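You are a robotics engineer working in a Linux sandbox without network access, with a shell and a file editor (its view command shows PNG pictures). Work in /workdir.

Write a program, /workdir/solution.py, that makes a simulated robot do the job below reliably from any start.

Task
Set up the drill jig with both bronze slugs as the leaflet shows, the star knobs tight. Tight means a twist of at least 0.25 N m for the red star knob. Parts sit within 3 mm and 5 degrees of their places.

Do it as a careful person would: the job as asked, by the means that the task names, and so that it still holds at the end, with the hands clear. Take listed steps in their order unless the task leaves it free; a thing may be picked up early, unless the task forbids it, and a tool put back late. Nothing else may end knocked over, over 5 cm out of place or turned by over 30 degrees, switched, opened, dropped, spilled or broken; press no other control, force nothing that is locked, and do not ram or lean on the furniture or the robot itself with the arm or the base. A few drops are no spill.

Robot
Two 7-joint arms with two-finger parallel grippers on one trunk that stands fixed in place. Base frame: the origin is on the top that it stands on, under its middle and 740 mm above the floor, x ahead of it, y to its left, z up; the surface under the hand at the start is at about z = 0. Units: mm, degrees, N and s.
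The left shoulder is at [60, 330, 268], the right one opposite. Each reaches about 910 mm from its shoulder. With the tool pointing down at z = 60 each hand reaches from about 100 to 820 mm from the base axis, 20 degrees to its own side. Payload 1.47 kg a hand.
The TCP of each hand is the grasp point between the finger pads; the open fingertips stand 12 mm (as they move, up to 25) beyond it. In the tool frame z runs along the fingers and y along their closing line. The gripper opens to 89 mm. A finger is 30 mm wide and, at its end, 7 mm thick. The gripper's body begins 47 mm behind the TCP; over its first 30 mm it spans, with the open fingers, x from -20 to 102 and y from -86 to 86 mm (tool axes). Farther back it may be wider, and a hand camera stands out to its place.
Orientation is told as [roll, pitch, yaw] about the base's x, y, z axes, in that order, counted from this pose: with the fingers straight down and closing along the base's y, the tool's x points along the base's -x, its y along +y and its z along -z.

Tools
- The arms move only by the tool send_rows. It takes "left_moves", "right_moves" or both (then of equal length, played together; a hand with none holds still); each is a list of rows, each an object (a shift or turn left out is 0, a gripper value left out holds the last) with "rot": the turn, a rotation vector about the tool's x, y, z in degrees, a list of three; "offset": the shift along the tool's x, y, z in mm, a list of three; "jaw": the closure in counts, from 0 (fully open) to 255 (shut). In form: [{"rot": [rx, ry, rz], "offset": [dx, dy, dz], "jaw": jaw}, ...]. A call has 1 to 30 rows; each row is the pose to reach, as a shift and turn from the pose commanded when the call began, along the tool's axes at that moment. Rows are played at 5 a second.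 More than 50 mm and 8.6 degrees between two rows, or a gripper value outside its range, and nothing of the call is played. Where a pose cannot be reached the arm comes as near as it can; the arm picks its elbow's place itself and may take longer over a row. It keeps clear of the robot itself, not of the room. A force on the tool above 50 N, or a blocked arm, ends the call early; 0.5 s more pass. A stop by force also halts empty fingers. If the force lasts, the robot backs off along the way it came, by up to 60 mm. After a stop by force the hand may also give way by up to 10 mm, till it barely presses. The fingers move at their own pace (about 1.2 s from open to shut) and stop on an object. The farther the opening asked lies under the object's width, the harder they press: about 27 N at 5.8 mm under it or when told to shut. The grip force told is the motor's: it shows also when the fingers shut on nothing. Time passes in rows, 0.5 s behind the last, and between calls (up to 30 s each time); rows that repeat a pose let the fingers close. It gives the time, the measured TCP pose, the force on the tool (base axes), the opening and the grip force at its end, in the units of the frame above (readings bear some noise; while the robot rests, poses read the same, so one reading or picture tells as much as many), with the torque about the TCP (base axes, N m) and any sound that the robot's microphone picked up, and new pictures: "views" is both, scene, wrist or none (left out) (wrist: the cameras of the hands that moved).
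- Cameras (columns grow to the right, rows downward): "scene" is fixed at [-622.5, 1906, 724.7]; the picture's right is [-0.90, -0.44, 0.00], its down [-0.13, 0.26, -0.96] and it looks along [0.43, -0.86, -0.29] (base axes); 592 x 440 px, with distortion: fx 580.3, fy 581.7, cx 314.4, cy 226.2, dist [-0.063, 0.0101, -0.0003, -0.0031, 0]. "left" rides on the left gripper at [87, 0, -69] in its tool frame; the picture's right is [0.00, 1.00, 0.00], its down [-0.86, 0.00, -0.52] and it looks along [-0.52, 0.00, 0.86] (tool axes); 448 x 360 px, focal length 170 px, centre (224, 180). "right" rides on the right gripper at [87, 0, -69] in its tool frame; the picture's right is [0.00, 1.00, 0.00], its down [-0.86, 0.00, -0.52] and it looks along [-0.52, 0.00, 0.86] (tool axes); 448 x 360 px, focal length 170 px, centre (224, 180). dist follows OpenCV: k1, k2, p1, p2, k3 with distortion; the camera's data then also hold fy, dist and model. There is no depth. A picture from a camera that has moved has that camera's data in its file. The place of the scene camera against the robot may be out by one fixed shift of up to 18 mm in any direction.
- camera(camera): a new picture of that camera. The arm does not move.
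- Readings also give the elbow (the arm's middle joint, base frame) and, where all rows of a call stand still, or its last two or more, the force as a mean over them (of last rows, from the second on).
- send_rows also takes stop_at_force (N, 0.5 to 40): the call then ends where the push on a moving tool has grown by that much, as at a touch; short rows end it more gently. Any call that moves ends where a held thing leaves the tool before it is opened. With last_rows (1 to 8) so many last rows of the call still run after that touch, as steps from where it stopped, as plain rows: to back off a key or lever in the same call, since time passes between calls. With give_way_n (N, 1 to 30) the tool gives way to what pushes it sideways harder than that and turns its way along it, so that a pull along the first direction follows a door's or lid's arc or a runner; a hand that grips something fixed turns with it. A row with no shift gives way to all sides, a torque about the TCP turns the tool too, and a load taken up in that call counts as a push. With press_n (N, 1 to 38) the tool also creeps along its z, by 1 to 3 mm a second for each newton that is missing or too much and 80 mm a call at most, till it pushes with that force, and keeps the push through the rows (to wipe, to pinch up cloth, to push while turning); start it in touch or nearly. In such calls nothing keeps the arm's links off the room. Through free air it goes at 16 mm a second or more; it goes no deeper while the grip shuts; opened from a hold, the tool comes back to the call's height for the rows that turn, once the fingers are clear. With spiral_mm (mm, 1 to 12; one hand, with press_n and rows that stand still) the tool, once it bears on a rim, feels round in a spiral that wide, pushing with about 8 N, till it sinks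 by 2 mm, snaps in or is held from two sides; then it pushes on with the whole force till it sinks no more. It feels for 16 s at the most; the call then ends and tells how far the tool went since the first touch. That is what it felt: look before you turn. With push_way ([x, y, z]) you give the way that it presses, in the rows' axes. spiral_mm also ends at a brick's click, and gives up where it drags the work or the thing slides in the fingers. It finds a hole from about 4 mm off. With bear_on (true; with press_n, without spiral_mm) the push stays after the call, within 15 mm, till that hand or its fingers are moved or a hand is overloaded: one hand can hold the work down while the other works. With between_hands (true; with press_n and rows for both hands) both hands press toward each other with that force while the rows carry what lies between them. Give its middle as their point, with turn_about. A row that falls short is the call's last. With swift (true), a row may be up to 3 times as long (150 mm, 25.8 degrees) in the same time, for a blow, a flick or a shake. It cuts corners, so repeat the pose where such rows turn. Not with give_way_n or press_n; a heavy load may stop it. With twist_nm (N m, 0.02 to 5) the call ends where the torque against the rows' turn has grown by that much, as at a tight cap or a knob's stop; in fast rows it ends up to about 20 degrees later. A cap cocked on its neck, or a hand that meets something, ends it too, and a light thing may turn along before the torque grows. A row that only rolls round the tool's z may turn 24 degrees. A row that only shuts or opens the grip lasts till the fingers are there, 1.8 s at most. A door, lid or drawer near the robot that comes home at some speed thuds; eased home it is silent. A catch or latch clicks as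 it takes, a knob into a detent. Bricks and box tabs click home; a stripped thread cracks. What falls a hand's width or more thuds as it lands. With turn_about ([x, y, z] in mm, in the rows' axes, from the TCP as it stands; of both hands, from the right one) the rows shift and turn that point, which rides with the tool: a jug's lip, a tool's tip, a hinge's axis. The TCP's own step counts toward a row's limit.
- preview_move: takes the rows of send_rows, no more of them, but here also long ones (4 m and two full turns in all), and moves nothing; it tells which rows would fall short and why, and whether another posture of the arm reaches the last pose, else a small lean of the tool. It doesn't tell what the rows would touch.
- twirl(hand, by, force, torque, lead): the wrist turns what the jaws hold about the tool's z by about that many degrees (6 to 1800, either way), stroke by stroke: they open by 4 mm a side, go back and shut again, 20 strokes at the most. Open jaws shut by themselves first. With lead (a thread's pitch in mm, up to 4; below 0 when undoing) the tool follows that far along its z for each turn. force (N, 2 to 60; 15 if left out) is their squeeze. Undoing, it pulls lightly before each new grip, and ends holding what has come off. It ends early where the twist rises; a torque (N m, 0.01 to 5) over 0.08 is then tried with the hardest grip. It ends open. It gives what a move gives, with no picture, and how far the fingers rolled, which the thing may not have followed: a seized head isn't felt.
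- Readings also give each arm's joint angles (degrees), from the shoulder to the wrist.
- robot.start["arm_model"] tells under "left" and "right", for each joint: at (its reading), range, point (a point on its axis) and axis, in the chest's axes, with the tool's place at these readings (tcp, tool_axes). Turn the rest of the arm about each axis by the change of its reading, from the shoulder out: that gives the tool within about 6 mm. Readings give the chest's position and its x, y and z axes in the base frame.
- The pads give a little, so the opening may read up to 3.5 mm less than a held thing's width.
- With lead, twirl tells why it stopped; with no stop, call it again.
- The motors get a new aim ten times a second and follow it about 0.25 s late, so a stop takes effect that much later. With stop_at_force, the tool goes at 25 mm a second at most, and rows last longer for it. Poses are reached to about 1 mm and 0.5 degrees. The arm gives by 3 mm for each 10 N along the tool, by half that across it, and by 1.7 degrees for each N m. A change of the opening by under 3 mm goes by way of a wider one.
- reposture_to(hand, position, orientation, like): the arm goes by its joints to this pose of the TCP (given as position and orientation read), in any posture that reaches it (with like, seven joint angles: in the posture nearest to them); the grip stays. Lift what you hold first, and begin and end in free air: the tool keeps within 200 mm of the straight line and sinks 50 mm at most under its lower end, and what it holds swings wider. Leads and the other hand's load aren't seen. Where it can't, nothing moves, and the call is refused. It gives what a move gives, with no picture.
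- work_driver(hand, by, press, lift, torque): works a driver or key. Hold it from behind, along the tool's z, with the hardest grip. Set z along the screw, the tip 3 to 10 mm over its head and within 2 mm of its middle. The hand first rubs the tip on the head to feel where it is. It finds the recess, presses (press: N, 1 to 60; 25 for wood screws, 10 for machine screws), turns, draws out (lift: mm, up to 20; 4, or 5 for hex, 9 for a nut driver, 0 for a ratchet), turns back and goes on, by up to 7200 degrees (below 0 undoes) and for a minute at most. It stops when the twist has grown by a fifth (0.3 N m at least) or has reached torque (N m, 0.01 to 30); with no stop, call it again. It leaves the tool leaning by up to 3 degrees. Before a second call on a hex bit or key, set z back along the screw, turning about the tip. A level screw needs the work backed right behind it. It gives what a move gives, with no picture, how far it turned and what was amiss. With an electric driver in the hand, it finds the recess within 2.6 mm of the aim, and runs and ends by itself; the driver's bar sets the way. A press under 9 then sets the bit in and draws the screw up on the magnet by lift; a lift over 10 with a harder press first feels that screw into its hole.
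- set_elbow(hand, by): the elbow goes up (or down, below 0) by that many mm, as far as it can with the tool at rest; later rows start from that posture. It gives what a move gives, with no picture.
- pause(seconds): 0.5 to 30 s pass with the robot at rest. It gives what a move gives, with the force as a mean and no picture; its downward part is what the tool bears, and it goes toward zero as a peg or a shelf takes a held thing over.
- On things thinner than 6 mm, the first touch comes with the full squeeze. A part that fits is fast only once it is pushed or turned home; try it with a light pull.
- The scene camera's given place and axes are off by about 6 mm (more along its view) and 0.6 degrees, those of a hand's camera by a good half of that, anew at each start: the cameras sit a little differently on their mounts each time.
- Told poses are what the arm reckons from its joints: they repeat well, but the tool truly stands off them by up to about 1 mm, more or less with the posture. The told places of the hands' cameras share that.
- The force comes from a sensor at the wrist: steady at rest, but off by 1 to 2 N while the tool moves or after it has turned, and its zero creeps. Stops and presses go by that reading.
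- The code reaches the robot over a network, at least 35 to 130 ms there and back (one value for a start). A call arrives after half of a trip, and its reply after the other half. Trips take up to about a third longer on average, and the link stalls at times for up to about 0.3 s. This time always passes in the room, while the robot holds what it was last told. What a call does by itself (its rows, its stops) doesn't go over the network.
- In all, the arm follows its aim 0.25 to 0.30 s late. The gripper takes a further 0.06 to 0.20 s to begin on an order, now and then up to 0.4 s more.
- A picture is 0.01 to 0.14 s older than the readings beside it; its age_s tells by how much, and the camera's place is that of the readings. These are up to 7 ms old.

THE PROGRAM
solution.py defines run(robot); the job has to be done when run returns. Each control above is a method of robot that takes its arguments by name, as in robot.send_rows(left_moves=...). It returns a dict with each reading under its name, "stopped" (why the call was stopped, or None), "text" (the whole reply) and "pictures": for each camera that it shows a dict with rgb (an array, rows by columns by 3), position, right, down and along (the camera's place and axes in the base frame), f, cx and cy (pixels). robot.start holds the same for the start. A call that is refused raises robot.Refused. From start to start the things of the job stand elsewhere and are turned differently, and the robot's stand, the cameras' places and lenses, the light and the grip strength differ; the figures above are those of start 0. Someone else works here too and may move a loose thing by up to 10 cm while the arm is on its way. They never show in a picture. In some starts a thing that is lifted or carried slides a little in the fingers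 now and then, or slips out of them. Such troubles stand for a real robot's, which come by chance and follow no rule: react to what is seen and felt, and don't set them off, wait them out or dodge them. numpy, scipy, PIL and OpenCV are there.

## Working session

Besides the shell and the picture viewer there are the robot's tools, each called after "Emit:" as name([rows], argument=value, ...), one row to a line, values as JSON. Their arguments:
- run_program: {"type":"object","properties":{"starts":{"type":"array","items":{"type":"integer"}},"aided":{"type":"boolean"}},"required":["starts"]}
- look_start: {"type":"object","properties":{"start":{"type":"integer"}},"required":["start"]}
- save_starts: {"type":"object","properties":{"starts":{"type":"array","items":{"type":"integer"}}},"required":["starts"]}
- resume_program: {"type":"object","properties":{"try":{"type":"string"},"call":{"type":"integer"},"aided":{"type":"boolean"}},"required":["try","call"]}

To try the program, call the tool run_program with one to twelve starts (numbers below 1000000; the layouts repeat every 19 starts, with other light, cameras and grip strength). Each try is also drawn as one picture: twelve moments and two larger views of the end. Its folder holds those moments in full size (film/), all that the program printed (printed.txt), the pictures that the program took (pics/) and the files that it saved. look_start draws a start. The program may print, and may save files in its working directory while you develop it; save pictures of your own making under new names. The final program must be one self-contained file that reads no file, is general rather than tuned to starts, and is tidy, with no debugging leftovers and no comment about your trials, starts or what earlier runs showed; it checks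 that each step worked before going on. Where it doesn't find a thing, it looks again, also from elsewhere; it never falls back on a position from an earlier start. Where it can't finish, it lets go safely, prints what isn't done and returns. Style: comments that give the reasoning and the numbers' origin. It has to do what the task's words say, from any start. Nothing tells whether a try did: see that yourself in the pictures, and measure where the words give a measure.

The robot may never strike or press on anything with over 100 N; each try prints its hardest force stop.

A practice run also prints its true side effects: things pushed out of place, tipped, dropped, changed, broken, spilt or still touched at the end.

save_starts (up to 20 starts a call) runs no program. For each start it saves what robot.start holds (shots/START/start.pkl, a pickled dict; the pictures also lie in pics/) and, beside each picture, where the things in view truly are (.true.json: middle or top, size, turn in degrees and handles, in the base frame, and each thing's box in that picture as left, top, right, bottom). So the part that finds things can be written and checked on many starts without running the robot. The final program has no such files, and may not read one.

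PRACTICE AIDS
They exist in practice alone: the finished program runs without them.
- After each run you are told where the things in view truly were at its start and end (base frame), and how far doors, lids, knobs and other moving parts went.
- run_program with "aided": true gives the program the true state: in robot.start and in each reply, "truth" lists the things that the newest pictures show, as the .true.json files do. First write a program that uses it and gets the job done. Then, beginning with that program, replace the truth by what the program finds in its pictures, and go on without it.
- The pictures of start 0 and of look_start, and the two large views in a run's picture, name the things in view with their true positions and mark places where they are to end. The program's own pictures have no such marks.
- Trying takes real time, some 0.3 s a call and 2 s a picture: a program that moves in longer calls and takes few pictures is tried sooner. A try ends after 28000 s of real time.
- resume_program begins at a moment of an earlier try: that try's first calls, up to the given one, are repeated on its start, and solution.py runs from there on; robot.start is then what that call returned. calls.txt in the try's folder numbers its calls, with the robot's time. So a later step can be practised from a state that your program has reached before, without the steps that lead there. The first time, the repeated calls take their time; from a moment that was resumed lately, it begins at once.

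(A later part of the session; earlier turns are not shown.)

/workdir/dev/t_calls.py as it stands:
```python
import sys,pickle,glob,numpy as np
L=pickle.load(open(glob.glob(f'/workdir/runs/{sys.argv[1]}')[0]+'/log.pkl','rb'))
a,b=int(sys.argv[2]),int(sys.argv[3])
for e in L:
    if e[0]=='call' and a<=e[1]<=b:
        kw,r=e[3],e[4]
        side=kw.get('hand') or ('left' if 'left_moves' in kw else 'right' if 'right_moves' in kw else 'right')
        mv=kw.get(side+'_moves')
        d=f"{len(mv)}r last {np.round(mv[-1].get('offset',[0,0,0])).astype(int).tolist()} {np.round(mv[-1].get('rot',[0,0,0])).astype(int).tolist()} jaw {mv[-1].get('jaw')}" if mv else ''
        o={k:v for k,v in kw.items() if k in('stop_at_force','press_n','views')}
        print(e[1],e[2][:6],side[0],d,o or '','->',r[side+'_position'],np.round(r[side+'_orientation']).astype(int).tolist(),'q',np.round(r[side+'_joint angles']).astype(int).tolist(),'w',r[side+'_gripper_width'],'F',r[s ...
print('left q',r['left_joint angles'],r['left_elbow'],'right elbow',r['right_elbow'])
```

```bash
cd /workdir; awk -F'[][ ]' '$2>=225' runs/013_start57/dev.txt | cut -c1-230 | head -75; tail -1 runs/013_start57/dev.txt
```

```text
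[225 414s] inhand [0.3, 0.1, 0.1, 0.0, 0.1, -0.0] sup 0.85 ex 45 true-est [0.2, 0.5, -0.0] tilt 0
[225 414s] home [-0.5, 0.2, 0.0]
[228 420s] felt -0.3 [0.2, -0.1, -0.3] [0.0, -0.1, -1.9]
[232 425s] athome 1 [-0.2, -0.1, -0.3] tilt 0.1 sup 0.78 sure 0.78 true-est [-0.0, 0.3, 0.3] tilt 0
[232 425s] >>> The slug at the left station is set.
[247 452s] find jig leaf 2 80 [([70.0, -312.0, 14.0], 0, 0.76)]
[247 452s] inspected right jig leaf [69.9, -312.5, 14.2] 0 true-est [0.1, -0.2, -0.2] tilt 0
[247 452s] plan right merit 12.1 slant 0 aside None
[251 462s] grasped w 27.9 want 28.0 err [0.1, -0.1, -0.7]
[255 469s] inhand [-0.1, 0.1, -0.3, 0.0, -0.0, 0.3] sup 0.91 ex 99 true-est [-0.1, 0.2, 0.6] tilt 0
[255 469s] home [0.6, -0.1, 0.1]
[259 481s] STOP send_rows stopped in row 3 (right hand): it sank and bears again, or is held from two sides; the commanded pose is now the measured one
[261 483s] felt -0.3 [-0.7, 0.8, -0.3] [0.2, -0.1, -2.3]
[265 488s] athome 1 [-0.0, 0.6, -0.3] tilt 0.1 sup 0.81 sure 0.81 true-est [0.4, 0.3, 0.3] tilt 0
[265 488s] >>> The jig leaf at the right station is set.
[269 495s] find jig leaf 2 80 [([-148.0, 77.0, 14.0], 0, 0.77)]
[269 495s] inspected right jig leaf [-147.9, 76.7, 14.1] 0 true-est [0.4, 0.3, -0.1] tilt 0
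[269 495s] plan right merit 13.7 slant 0 aside None
[273 507s] grasped w 27.9 want 28.0 err [0.1, 0.2, 0.2]
[278 518s] inhand [0.0, 0.1, 0.1, 0.0, 0.2, 0.3] sup 0.87 ex 94 true-est [-0.0, -0.1, -0.1] tilt 0
[278 518s] home [-0.2, 0.5, 0.0]
[283 543s] felt -0.4 [-0.8, -1.0, -0.4] [0.9, 1.0, -1.7]
[287 548s] athome 1 [-0.6, -0.3, 0.2] tilt 0.1 sup 0.76 sure 0.76 true-est [-0.7, 0.2, -0.2] tilt 0
[287 548s] >>> The jig leaf at the left station is set.
[304 578s] find drill guide 2 80 [([-256.0, 315.0, 11.0], 180, 0.63)]
[304 578s] inspected left drill guide [-255.6, 315.3, 10.8] 180 true-est [-0.0, -0.3, 0.2] tilt 180
[304 578s] plan left merit 9.5 slant 30 aside ([20.0, 304.0, 35.0], 60)
[307 583s] TEXT send_rows left hand out of reach, approached as far as the arm can: row 1 (row 1: the arm would meet the robot's body; short by 24.0 mm and 0.0 degrees)
[307 583s] >>> Setback: the arm fell short.
[314 595s] >>> A view was left out: no clear way was found.
[324 613s] find drill guide 1 80 [([-255.0, 314.0, 11.0], 180, 0.66)]
[324 613s] inspected right drill guide [-254.7, 313.7, 11.0] 180 true-est [-1.2, 0.6, 0.0] tilt 180
[324 613s] plan right merit 18.7 slant 15 aside ([-322.0, 110.0, 22.0], 75)
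[325 616s] REFUSED reposture_to it found no way there; nothing moved {'position': [165.2, 342.7, 107.4], 'orientation': [-0.0, -15.0, 161.6], 'like': [76.5, 48.8, 0.0, 66.2, 16.6, 64.6, 87.8]}
[326 619s] TEXT send_rows right hand out of reach, approached as far as the arm can: row 7 (row 7: the arm would meet the robot's body; short by 12.0 mm and 6.0 degrees)
[327 621s] REFUSED reposture_to it found no way there; nothing moved {'position': [165.2, 342.7, 107.4], 'orientation': [-0.0, -15.0, 161.6], 'like': [76.5, 48.8, 0.0, 66.2, 16.6, 64.6, 87.8]}
[327 621s] >>> Setback: the robot refused: it found no way there; nothing moved.
[334 632s] find drill guide 2 79 [([-255.0, 314.0, 11.0], 180, 0.6)]
[334 632s] inspected right drill guide [-254.9, 314.4, 10.6] 180 true-est [-1.0, -0.1, 0.4] tilt 180
[334 632s] plan right merit 17.2 slant 60 aside ([-247.0, 139.0, 31.0], 30)
[344 651s] TEXT send_rows right hand out of reach, approached as far as the arm can: row 1 (row 1: the arm would meet the robot's body; short by 21.0 mm and 0.0 degrees)
[344 651s] >>> Setback: the arm fell short.
[366 692s] find drill guide 2 80 [([-246.0, -78.0, 11.0], 180, 0.67)]
[366 692s] inspected left drill guide [-246.4, -78.1, 11.0] 180 true-est [-0.1, 0.2, -0.0] tilt 180
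[366 692s] plan left merit 27.1 slant 60 aside ([-255.0, -91.0, 31.0], 30)
[373 710s] grasped w 22.0 want 21.0 err [-0.4, -0.2, 0.3]
[387 738s] find drill guide 2 80 [([-258.0, -74.0, 11.0], 90, 0.71)]
[387 738s] inspected left drill guide [-257.9, -74.1, 10.6] 90 true-est [0.4, 0.1, 0.4] tilt 90
[387 738s] plan right merit 31.9 slant 15 aside ([-272.0, 60.0, 22.0], 75)
[402 771s] grasped w 21.7 want 21.0 err [-0.3, -0.1, -0.2]
[403 773s] >>> Setback: no clear way was found.
[423 807s] find drill guide 2 80 [([-154.0, -50.0, 19.0], 0, 0.77)]
[423 807s] inspected right drill guide [-154.2, -50.3, 19.1] 0 true-est [-0.5, 0.3, -0.1] tilt 0
[423 807s] plan right merit 14.3 slant 0 aside None
[427 816s] grasped w 22.0 want 21.0 err [0.1, -0.1, -0.4]
[431 822s] inhand [0.2, 0.1, 0.1, 0.0, 0.0, 0.0] sup 0.76 ex 39 true-est [0.1, 0.8, 0.3] tilt 0
[431 822s] home [0.0, -0.0, 0.1]
[434 827s] felt -0.9 [0.1, -0.0, -0.9] [-0.2, -0.1, -0.5]
[438 832s] athome 1 [0.1, -0.1, -1.5] tilt 0.0 sup 0.66 sure 0.66 true-est [0.3, -0.2, 0.9] tilt 0
[438 832s] >>> The drill guide at the right station is set.
[444 841s] find drill guide 2 80 [([-255.0, 314.0, 11.0], 180, 0.64)]
[444 841s] inspected right drill guide [-254.8, 314.4, 10.8] 180 true-est [-1.1, -0.0, 0.2] tilt 180
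[444 841s] plan right merit 10.4 slant 30 aside ([-234.0, 125.0, 27.0], 60)
[446 846s] REFUSED reposture_to it found no way there; nothing moved {'position': [161.6, 346.0, 108.6], 'orientation': [-0.0, -30.0, 178.9], 'like': [71.8, 63.3, 0.0, 42.1, 28.7, 85.0, 67.6]}
[450 852s] TEXT send_rows right hand out of reach, approached as far as the arm can: row 1 (row 1: the arm would meet the robot's body; short by 24.0 mm and 0.0 degrees)
[450 852s] >>> Setback: the arm fell short.
[454 860s] >>> Setback: no clear way was found.
[456 862s] >>> Setback: no clear way was found.
[458 866s] >>> Setback: no clear way was found.
[460 870s] >>> Setback: no clear way was found.
[462 873s] >>> Setback: no clear way was found.
[464 877s] >>> Setback: no clear way was found.
[466 881s] >>> Setback: no clear way was found.
[468 885s] >>> Setback: no clear way was found.
[470 888s] >>> Setback: no clear way was found.
[482 911s] end 1380s real {'reposture_to': 418, 'send_rowsV': 135, 'send_rows': 739, 'pause': 5}
```

```bash
cd /workdir; grep -v "home \[\|is set\|find\|inhand \[-\?0\.[0-9], -\?0\.[0-9], -\?0\.[0-9]" runs/013_start48/dev.txt | cut -c1-200 | grep -v "plan .* slant [0-9] aside None\|grasped"; grep -h "athome\|inhand" runs/013_start48/dev.txt runs/013_start57/dev.txt | grep -o "su[rp]e\? 0\.[0-9]* \(true\|ex\)" | sort | uniq -c | head -5
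```

```text
[15 30s] calibrate [8.8, -0.6, 0.0] [0.9, 0.9, -1.1, 0.0, 0.3, 0.1] 0.72
[56 100s] calibrate [7.5, -0.0, 0.0] [-1.4, 4.2, 4.9, -0.1, -0.1, -0.0] 0.75
[56 100s] >>> A view was left out: no clear way was found.
[75 137s] ready 196s real
[90 181s] inspected left rest pillar [-270.8, -184.5, 31.0] 0 true-est [-0.0, 0.2, -0.0] tilt 0
[101 205s] felt 0.4 [-0.4, 0.1, 0.4] [-1.2, 0.7, 2.5]
[105 210s] athome 1 [-0.2, -0.4, 0.1] tilt 0.1 sup 0.56 sure 0.56 true-est [-0.8, 0.4, -0.1] tilt 0
[109 216s] athome 2 [-0.3, 0.3, 0.0] tilt 0.1 sup 0.55 sure 0.55 true-est [-0.7, -0.3, -0.0] tilt 0
[109 216s] inspected left rest pillar [43.7, -49.7, 48.0] 0 true-est [-0.7, -0.3, -0.0] tilt 0
[114 225s] inspected left rest pillar [-207.0, 92.3, 30.9] 0 true-est [0.9, 0.5, 0.1] tilt 0
[127 256s] STOP send_rows stopped in row 3 (left hand): it sank and bears again, or is held from two sides; the commanded pose is now the measured one
[129 258s] felt -0.6 [-2.1, -0.5, -0.6] [-0.4, 0.5, 2.5]
[133 264s] athome 1 [-0.4, -0.6, 0.7] tilt 0.3 sup 0.56 sure 0.56 true-est [-0.7, 0.6, -0.7] tilt 0
[137 270s] athome 2 [-0.9, -0.1, 0.1] tilt 0.2 sup 0.57 sure 0.57 true-est [-0.2, 0.2, -0.1] tilt 0
[137 270s] inspected left rest pillar [43.1, 49.9, 48.1] 0 true-est [-0.2, 0.2, -0.1] tilt 0
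[141 276s] inspected left seat ring [-126.4, 9.2, 19.1] 0 true-est [-0.6, 0.6, -0.1] tilt 0
[152 298s] felt 0.1 [0.3, -0.6, 0.1] [-0.4, -0.5, 0.3]
[156 303s] athome 1 [-0.3, -0.4, -0.2] tilt 0.1 sup 0.77 sure 0.77 true-est [-0.8, 0.4, 0.2] tilt 0
[160 311s] inspected left seat ring [-138.4, -64.8, 19.0] 0 true-est [-0.5, 0.6, 0.0] tilt 0
[171 334s] felt 0.3 [0.1, -0.2, 0.3] [-0.2, -0.3, 0.4]
[175 339s] athome 1 [-0.8, -1.0, -1.4] tilt 0.1 sup 0.76 sure 0.76 true-est [-0.2, -0.0, 1.4] tilt 0
[180 348s] inspected left slug [-234.8, -70.6, 16.6] 89 true-est [-0.1, 0.4, -1.6] tilt 90
[180 348s] plan left merit 36.9 slant 15 aside ([-293.0, -132.0, 23.0], 74)
[185 362s] >>> Setback: no clear way was found.
[204 396s] inspected left slug [-152.2, -99.8, 25.9] 0 true-est [-0.7, 0.6, 0.1] tilt 180
[215 417s] felt 0.8 [-0.2, -0.9, 0.8] [-0.1, 0.0, -2.1]
[219 423s] athome 1 [-0.2, -0.4, 0.3] tilt 0.1 sup 0.48 sure 0.48 true-est [-0.8, -0.7, -0.3] tilt 180
[223 429s] athome 2 [-0.5, -1.2, -0.0] tilt 0.2 sup 0.72 sure 0.72 true-est [-0.5, 0.2, 0.0] tilt 180
[223 429s] inspected left slug [-34.5, -51.2, 46.0] 0 true-est [-0.5, 0.2, 0.0] tilt 180
[237 457s] inspected right slug [-31.2, -335.2, 25.8] 0 true-est [-0.2, -0.5, 0.2] tilt 0
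[249 482s] felt 0.4 [0.4, 0.5, 0.4] [0.5, 0.4, 1.8]
[253 487s] athome 1 [0.1, -0.2, -0.3] tilt 0.1 sup 0.79 sure 0.79 true-est [-0.1, 0.5, 0.3] tilt 0
[259 498s] inspected right jig leaf [-7.1, -188.2, 14.1] 0 true-est [0.1, -0.5, -0.1] tilt 0
[271 527s] felt 0.2 [-0.2, 0.0, 0.2] [0.1, 0.2, -2.1]
[275 532s] athome 1 [0.3, -0.4, -0.1] tilt 0.2 sup 0.91 sure 0.91 true-est [0.1, -0.2, 0.1] tilt 0
[290 561s] inspected left jig leaf [38.2, 314.8, 17.3] 5 true-est [-0.6, -0.8, 0.7] tilt 4
[303 589s] STOP send_rows stopped in row 3 (left hand): it sank and bears again, or is held from two sides; the commanded pose is now the measured one
[305 591s] felt -0.4 [0.2, 0.0, -0.4] [0.0, 0.0, -0.6]
[309 597s] athome 1 [0.9, 0.5, -0.2] tilt 0.3 sup 0.87 sure 0.87 true-est [-0.9, -0.6, 0.2] tilt 0
[314 605s] inspected left drill guide [87.0, -150.5, 18.9] 0 true-est [-0.9, -0.4, 0.1] tilt 0
[325 625s] felt 0.2 [0.7, 0.0, 0.2] [0.4, 0.3, 0.2]
[329 630s] athome 1 [-0.7, -0.3, -0.9] tilt 0.1 sup 0.74 sure 0.74 true-est [-0.2, 0.3, 0.3] tilt 0
[334 644s] >>> A view was left out: no clear way was found.
[334 644s] >>> A view was left out: no clear way was found.
[344 666s] inspected right drill guide [164.3, 269.0, 10.6] 90 true-est [-0.6, -0.8, 0.4] tilt 90
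[344 666s] plan left merit 26.1 slant 30 aside ([70.0, 172.0, 39.0], 30)
[351 682s] >>> Setback: the fingers shut at 0 mm instead of on the drill guide.
[362 703s] >>> Setback: the drill guide is not where it was.
[376 726s] inspected left drill guide [261.2, 267.0, 11.1] 180 true-est [-0.5, -0.7, -0.1] tilt 180
[376 726s] plan left merit 16.0 slant 30 aside ([20.0, 305.0, 35.0], 60)
[399 771s] inspected left drill guide [19.4, 320.9, 18.1] 69 true-est [-0.8, -0.8, -0.1] tilt 67
[399 771s] plan left merit 43.0 slant 0 aside ([17.0, 325.0, 35.0], 0)
[416 810s] >>> A view was left out: no clear way was found.
[416 810s] >>> A view was left out: no clear way was found.
[425 830s] inspected right drill guide [20.1, 324.9, 18.2] 69 true-est [-0.4, 0.1, -0.2] tilt 68
[425 830s] plan right merit 34.0 slant 45 aside ([-123.0, 112.0, 39.0], 24)
[460 897s] inspected right drill guide [-129.7, 100.0, 19.2] 0 true-est [0.4, -0.1, -0.2] tilt 0
[471 918s] felt -0.4 [0.1, 0.2, -0.4] [0.6, -0.3, 0.9]
[475 923s] athome 1 [0.3, -0.2, -1.0] tilt 0.0 sup 0.75 sure 0.75 true-est [0.7, -0.5, 0.4] tilt 0
[479 931s] inspected right washer [-156.0, 174.2, 17.3] 0 true-est [0.5, -0.4, 0.7] tilt 0
[490 953s] felt 0.4 [0.2, 0.4, 0.4] [0.2, 0.2, 0.8]
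[494 958s] athome 1 [0.0, 0.1, -0.2] tilt 0.0 sup 0.76 sure 0.76 true-est [-0.1, -0.6, -0.3] tilt 0
[499 966s] inspected right washer [-154.4, -175.4, 17.2] 0 true-est [0.3, -0.8, 0.8] tilt 0
[510 987s] felt -0.3 [0.2, 0.1, -0.3] [-0.2, -0.7, 0.2]
[514 992s] athome 1 [0.4, -0.5, -0.6] tilt 0.0 sup 0.80 sure 0.80 true-est [1.0, -0.1, 0.1] tilt 0
[519 1002s] inspected right star knob [-85.7, 215.3, 19.8] 0 true-est [-0.0, -0.2, 0.2] tilt 0
[530 1023s] felt 0.2 [0.0, -0.1, 0.2] [-0.1, -0.4, 0.3]
[533 1190s] STOP twirl the twist at the wrist rose to the torque asked for
[533 1190s] tight tips 93.5
[536 1194s] athome 1 [-0.1, 0.2, 0.1] tilt 0.0 sup 0.83 sure 0.83 true-est [0.1, -0.7, -0.6] tilt 0
[556 1232s] inspected left star knob [-154.2, -334.6, 19.8] 0 true-est [-0.5, 0.4, 0.2] tilt 0
[567 1253s] felt -0.1 [-0.1, 0.0, -0.1] [0.1, -0.1, 0.6]
[570 1444s] STOP twirl the twist at the wrist rose to the torque asked for
[570 1444s] tight tips 92.0
[573 1448s] athome 1 [-1.0, 0.2, -0.3] tilt 0.2 sup 0.86 sure 0.86 true-est [0.1, -0.2, -0.2] tilt 0
[580 1460s] end 2382s real {'reposture_to': 473, 'send_rowsV': 179, 'send_rows': 872, 'pause': 9, 'twirl': 783}
      1 sup 0.44 ex
      1 sup 0.47 ex
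      1 sup 0.50 ex
      1 sup 0.58 ex
      1 sup 0.62 ex
```

```bash
cd /workdir; python3 dev/t_calls.py 013_start57 304 314 | cut -c1-190;  python3 dev/t_calls.py 013_start57 324 346 | cut -c1-190; python3 dev/t_calls.py 013_start57 400 408 | cut -c1-190; python3 dev/t_calls.py 013_start57 444 458 | cut -c1-190
```

```text
304 send_r l 1r last [0, 0, 0] [0, 0, 0] jaw None {'views': 'wrist'} -> [241.2, 417.1, 114.9] [0, 0, -140] q [-26, -53, 1, 177, 1, 57, 14] w 88.7 F [0.2, 0.1, 0.2]  
305 send_r l 2r last [0, 0, 0] [0, 0, 0] jaw 155  -> [241.2, 417.1, 114.9] [0, 0, -140] q [-26, -53, 1, 177, 1, 57, 14] w 34.8 F [-0.1, 0.1, 0.0]  
306 repost l   -> [160.3, 348.1, 108.7] [0, -30, -165] q [-13, -41, 0, 171, 1, 79, 2] w 34.8 F [0.1, 0.2, -0.1]  
307 send_r l 4r last [38, 1, 67] [0, 0, 0] jaw None {'stop_at_force': 4.0} -> [160.3, 348.2, 108.7] [0, -30, -165] q [-13, -41, 0, 171, 1, 79, 2] w 34.8 F [0.0, 0.1, -0.1]  SHORT
308 send_r l 2r last [0, 0, 0] [0, 0, 0] jaw None  -> [160.3, 348.2, 108.7] [0, -30, -165] q [-13, -41, 0, 171, 1, 79, 2] w 34.8 F [0.2, -0.1, -0.1]  
309 send_r r 2r last [0, 0, 0] [0, 0, 0] jaw None  -> [-363.8, -483.9, 300.5] [0, 0, 20] q [-154, -6, -6, 111, -1, 74, 0] w 88.3 F [-0.2, 0.3, 0.3]  
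310 repost l   -> [191.6, 445.6, 148.4] [0, -24, -136] q [-42, -33, 0, 159, 1, 78, 2] w 34.8 F [0.1, 0.0, 0.1]  
311 repost l   -> [128.0, 574.9, 192.4] [0, -17, -104] q [-73, -26, -2, 146, 0, 77, 2] w 34.8 F [0.1, 0.4, 0.5]  
312 repost l   -> [-21.4, 644.4, 231.1] [0, -11, -74] q [-102, -19, -3, 134, 0, 76, 2] w 34.8 F [-0.3, 0.4, 0.9]  
313 repost l   -> [-234.0, 600.4, 272.3] [0, -4, -42] q [-133, -11, -4, 121, -1, 75, 1] w 34.8 F [0.0, 0.9, 1.4]  
314 repost l   -> [-361.8, 482.9, 300.3] [0, 0, -20] q [-154, -6, -6, 111, 0, 74, 0] w 34.8 F [0.1, 0.7, 1.7]  
left q [-153.9, -5.9, -5.9, 111.4, -0.4, 74.5, 0.3] [38.1, 334.9, 564.9] right elbow [37.0, -334.8, 565.1]
324 send_r r 1r last [0, 0, 0] [0, 0, 0] jaw None {'views': 'wrist'} -> [210.2, 252.5, 114.6] [0, 0, 120] q [75, 32, 1, 92, -1, 56, 136] w 88.3 F [0.0, 0.0, 0.2]  
325 send_r r 2r last [0, 0, 0] [0, 0, 0] jaw 155  -> [210.1, 252.6, 114.6] [0, 0, 120] q [75, 32, 1, 92, -1, 56, 136] w 35.1 F [-0.4, 0.1, 0.3]  
326 send_r r 8r last [-101, -5, 7] [-6, -14, -42] jaw None  -> [172.1, 332.2, 108.1] [1, -13, 156] q [68, 47, 14, 70, 4, 63, 99] w 35.1 F [-0.3, 0.3, 0.4]  SHORT
327 send_r r 2r last [30, 17, -7] [0, 0, 0] jaw None {'stop_at_force': 4.0} -> [192.8, 304.9, 108.6] [1, -13, 156] q [64, 42, 14, 78, 5, 60, 96] w 35.1 F [-0.2, 0.0, 0.0]  
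328 send_r r 2r last [0, 0, 0] [0, 0, 0] jaw None  -> [192.8, 305.0, 108.5] [1, -13, 156] q [64, 42, 14, 78, 5, 60, 96] w 35.1 F [-0.1, 0.0, 0.2]  
329 send_r l 2r last [0, 0, 0] [0, 0, 0] jaw None  -> [-362.7, 484.0, 299.5] [0, 0, -20] q [-154, -6, -6, 111, -1, 74, 0] w 34.8 F [-0.2, 1.0, 1.9]  
330 send_r r 2r last [0, 0, 0] [0, 0, 0] jaw 0  -> [192.8, 305.0, 108.5] [1, -13, 156] q [64, 42, 14, 78, 5, 60, 96] w 88.7 F [-0.1, -0.1, -0.1]  
331 repost r   -> [260.2, 307.1, 114.2] [0, 0, 160] q [72, 46, 0, 68, 0, 65, 93] w 88.7 F [0.0, 0.3, -0.9]  
332 send_r r 1r last [0, 0, 0] [0, 0, 0] jaw None {'views': 'wrist'} -> [260.4, 307.1, 115.1] [0, 0, 160] q [73, 46, 0, 68, 0, 65, 93] w 88.7 F [-0.1, -0.4, 0.0]  
333 repost r   -> [175.9, 236.4, 114.7] [0, 0, 100] q [79, 27, 0, 100, 0, 53, 159] w 88.7 F [0.1, 0.2, 0.6]  
334 send_r r 1r last [0, 0, 0] [0, 0, 0] jaw None {'views': 'wrist'} -> [175.8, 236.8, 115.1] [0, 0, 100] q [79, 27, 0, 99, 0, 53, 158] w 88.7 F [0.0, -0.1, 0.0]  
335 send_r r 2r last [0, 0, 0] [0, 0, 0] jaw 155  -> [175.7, 236.8, 115.0] [0, 0, 100] q [79, 27, 0, 99, 0, 53, 158] w 34.8 F [-0.3, 0.2, -0.1]  
336 send_r r 3r last [0, 0, -50] [0, 0, 0] jaw None  -> [176.0, 237.1, 165.3] [0, 0, 100] q [79, 24, 0, 96, 0, 60, 158] w 34.8 F [-0.2, 0.1, 0.1]  
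337 repost r   -> [229.9, 39.8, 134.7] [-30, -20, -110] q [49, 15, 4, 116, 23, 78, -23] w 34.8 F [-0.3, 0.1, 0.0]  
338 repost r   -> [208.3, -35.2, 165.3] [0, 60, -12] q [31, 9, 4, 129, 39, 91, -150] w 34.8 F [0.2, 0.0, 0.1]  
339 repost r   -> [226.1, 1.7, 168.1] [0, 59, -13] q [32, 14, 5, 122, 40, 90, -147] w 34.8 F [0.1, -0.3, 0.2]  
340 repost r   -> [252.9, 166.0, 172.4] [-1, 58, -14] q [46, 35, 3, 90, 47, 91, -132] w 34.8 F [0.2, -0.3, 0.4]  
341 repost r   -> [207.0, 300.6, 168.0] [0, 59, -13] q [59, 54, -1, 60, 55, 92, -120] w 34.8 F [-0.3, -0.1, 0.5]  
342 repost r   -> [169.0, 343.1, 164.0] [0, 60, -13] q [62, 62, 1, 49, 56, 91, -114] w 34.8 F [0.0, 0.0, -0.1]  
343 send_r r 3r last [-51, 0, 29] [0, 0, 0] jaw None  -> [169.6, 343.2, 105.9] [0, 60, -13] q [62, 66, 2, 49, 55, 88, -118] w 34.8 F [-0.1, 0.1, 0.3]  
344 send_r r 4r last [-68, 0, 40] [0, 0, 0] jaw None {'stop_at_force': 4.0} -> [169.6, 343.4, 103.2] [0, 60, -13] q [62, 67, 2, 49, 55, 88, -118] w 34.8 F [-0.1, -0.1, 0.4]  SHORT
345 send_r r 2r last [2, 0, -1] [0, 0, 0] jaw None  -> [169.8, 343.3, 105.2] [0, 60, -13] q [62, 66, 2, 49, 55, 88, -118] w 34.8 F [0.1, 0.0, 0.1]  
346 send_r l 2r last [0, 0, 0] [0, 0, 0] jaw None  -> [-362.8, 484.0, 299.8] [0, 0, -20] q [-154, -6, -6, 111, -1, 74, 0] w 34.8 F [0.0, 1.2, 1.7]  
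left q [-153.5, -5.7, -6.2, 111.3, -0.6, 74.3, 0.3] [37.1, 334.8, 565.0] right elbow [192.8, -73.1, 337.0]
400 send_r r 5r last [38, 1, 138] [0, 0, 0] jaw None  -> [152.1, -30.0, 107.4] [0, -15, -89] q [72, -8, 4, 145, -4, 57, -13] w 34.8 F [-0.2, -0.1, -0.5]  
401 send_r r 4r last [19, 0, 75] [0, 0, 0] jaw None {'stop_at_force': 4.0} -> [151.2, -31.0, 29.4] [0, -15, -89] q [71, 4, 4, 148, -7, 42, -10] w 34.8 F [0.4, -0.3, 0.0]  
402 send_r r 2r last [0, 0, 0] [0, 0, 0] jaw 255  -> [151.2, -31.0, 29.5] [0, -15, -89] q [71, 4, 4, 148, -7, 42, -10] w 21.7 F [0.3, -0.1, 0.3]  
403 send_r r 2r last [-8, 0, -29] [0, 0, 0] jaw None {'stop_at_force': 12.0} -> [152.1, -30.8, 59.6] [0, -15, -89] q [70, -1, 5, 147, -5, 48, -12] w 21.7 F [-0.3, 0.0, -0.5]  
404 send_r r 3r last [-13, 0, -48] [0, 0, 0] jaw None  -> [151.9, -31.3, 110.1] [0, -15, -89] q [70, -8, 5, 145, -4, 58, -13] w 21.7 F [0.1, -0.3, -0.4]  
405 send_r r 2r last [-6, 0, -24] [0, 0, 0] jaw None  -> [152.2, -31.3, 134.7] [0, -15, -89] q [70, -11, 5, 143, -3, 62, -14] w 21.7 F [-0.2, 0.1, -0.2]  
406 send_r r 21r last [16, 80, 0] [-63, 5, 119] jaw None  -> [231.0, -14.0, 131.2] [46, 52, 170] q [85, 30, -3, 108, -30, 101, 127] w 21.7 F [0.0, 0.2, -0.4]  
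407 send_r r 7r last [10, -15, -5] [0, 10, 28] jaw None  -> [245.5, -2.8, 134.4] [0, 75, 120] q [91, 38, -8, 101, -34, 107, 153] w 21.7 F [0.0, -0.2, -0.2]  
408 send_r r 2r last [-31, 0, 8] [0, 0, 0] jaw None  -> [244.3, -1.9, 102.3] [0, 75, 120] q [91, 42, -8, 100, -33, 104, 155] w 21.7 F [0.5, -0.2, -0.2]  
left q [-154.1, -6.0, -5.5, 111.7, -0.6, 74.0, 0.6] [39.0, 335.0, 565.1] right elbow [64.0, -97.1, 453.0]
444 send_r r 1r last [0, 0, 0] [0, 0, 0] jaw None {'views': 'wrist'} -> [211.8, 250.9, 114.9] [0, 0, 120] q [75, 31, 0, 93, 0, 56, 136] w 88.7 F [-0.2, 0.1, 0.2]  
445 send_r r 2r last [0, 0, 0] [0, 0, 0] jaw 155  -> [211.8, 250.9, 114.9] [0, 0, 120] q [75, 31, 0, 93, 0, 56, 136] w 34.4 F [0.0, -0.1, -0.3]  
446 repost r   -> [182.0, 328.1, 106.2] [8, -20, 158] q [72, 54, 2, 57, 19, 76, 88] w 34.4 F [-0.3, 0.0, -0.3]  
447 send_r r 2r last [28, 19, -8] [0, 0, 0] jaw None {'stop_at_force': 4.0} -> [203.7, 299.7, 106.4] [8, -19, 158] q [70, 48, 1, 67, 20, 73, 84] w 34.4 F [0.0, 0.6, 0.0]  
448 send_r r 2r last [-1, 1, -4] [0, 0, 0] jaw None  -> [203.7, 300.1, 111.0] [8, -19, 158] q [70, 48, 1, 66, 20, 74, 84] w 34.4 F [-0.2, 0.1, 0.1]  
449 send_r r 5r last [-52, -30, 17] [-1, -9, -19] jaw None  -> [162.3, 345.2, 108.6] [0, -30, 179] q [68, 62, 9, 44, 21, 83, 70] w 34.4 F [0.3, 0.0, -0.2]  
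450 send_r r 4r last [38, -1, 67] [0, 0, 0] jaw None {'stop_at_force': 4.0} -> [162.3, 345.1, 108.6] [0, -30, 179] q [68, 62, 9, 44, 21, 83, 70] w 34.4 F [0.0, 0.3, -0.3]  SHORT
451 send_r r 2r last [0, 0, 0] [0, 0, 0] jaw None  -> [162.3, 345.1, 108.5] [0, -30, 179] q [68, 62, 9, 44, 21, 83, 70] w 34.4 F [-0.2, -0.1, -0.1]  
452 send_r l 2r last [0, 0, 0] [0, 0, 0] jaw None  -> [-362.4, 483.4, 299.8] [0, 0, -20] q [-154, -6, -6, 112, -1, 74, 0] w 88.7 F [-0.3, 0.7, 0.6]  
453 send_r r 2r last [19, 27, -11] [0, 0, 0] jaw None {'stop_at_force': 4.0} -> [183.7, 317.7, 109.1] [0, -30, 179] q [65, 55, 9, 58, 22, 79, 66] w 34.4 F [0.1, 0.2, -0.3]  
454 send_r r 2r last [19, 27, -11] [0, 0, 0] jaw None {'stop_at_force': 4.0} -> [205.7, 290.6, 108.5] [0, -30, 179] q [62, 50, 8, 66, 22, 77, 62] w 34.4 F [0.0, 0.2, -0.1]  
455 send_r r 2r last [0, 0, 0] [0, 0, 0] jaw None  -> [205.5, 290.7, 108.4] [0, -30, 179] q [62, 50, 8, 66, 22, 77, 62] w 34.4 F [0.3, 0.1, 0.1]  
456 send_r l 2r last [0, 0, 0] [0, 0, 0] jaw None  -> [-362.4, 483.4, 299.7] [0, 0, -20] q [-154, -6, -6, 112, -1, 74, 0] w 88.7 F [-0.5, 0.9, 0.6]  
457 send_r r 2r last [0, 0, 0] [0, 0, 0] jaw None  -> [205.7, 290.7, 109.3] [0, -30, 179] q [62, 50, 8, 66, 22, 77, 62] w 34.4 F [0.0, -0.3, 0.2]  
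458 send_r l 2r last [0, 0, 0] [0, 0, 0] jaw None  -> [-362.4, 483.4, 299.7] [0, 0, -20] q [-154, -6, -6, 112, -1, 74, 0] w 88.7 F [-0.4, 0.9, 0.6]  
left q [-154.1, -6.0, -5.7, 111.7, -0.6, 74.0, 0.4] [38.1, 335.0, 564.9] right elbow [173.0, -99.0, 418.0]
```

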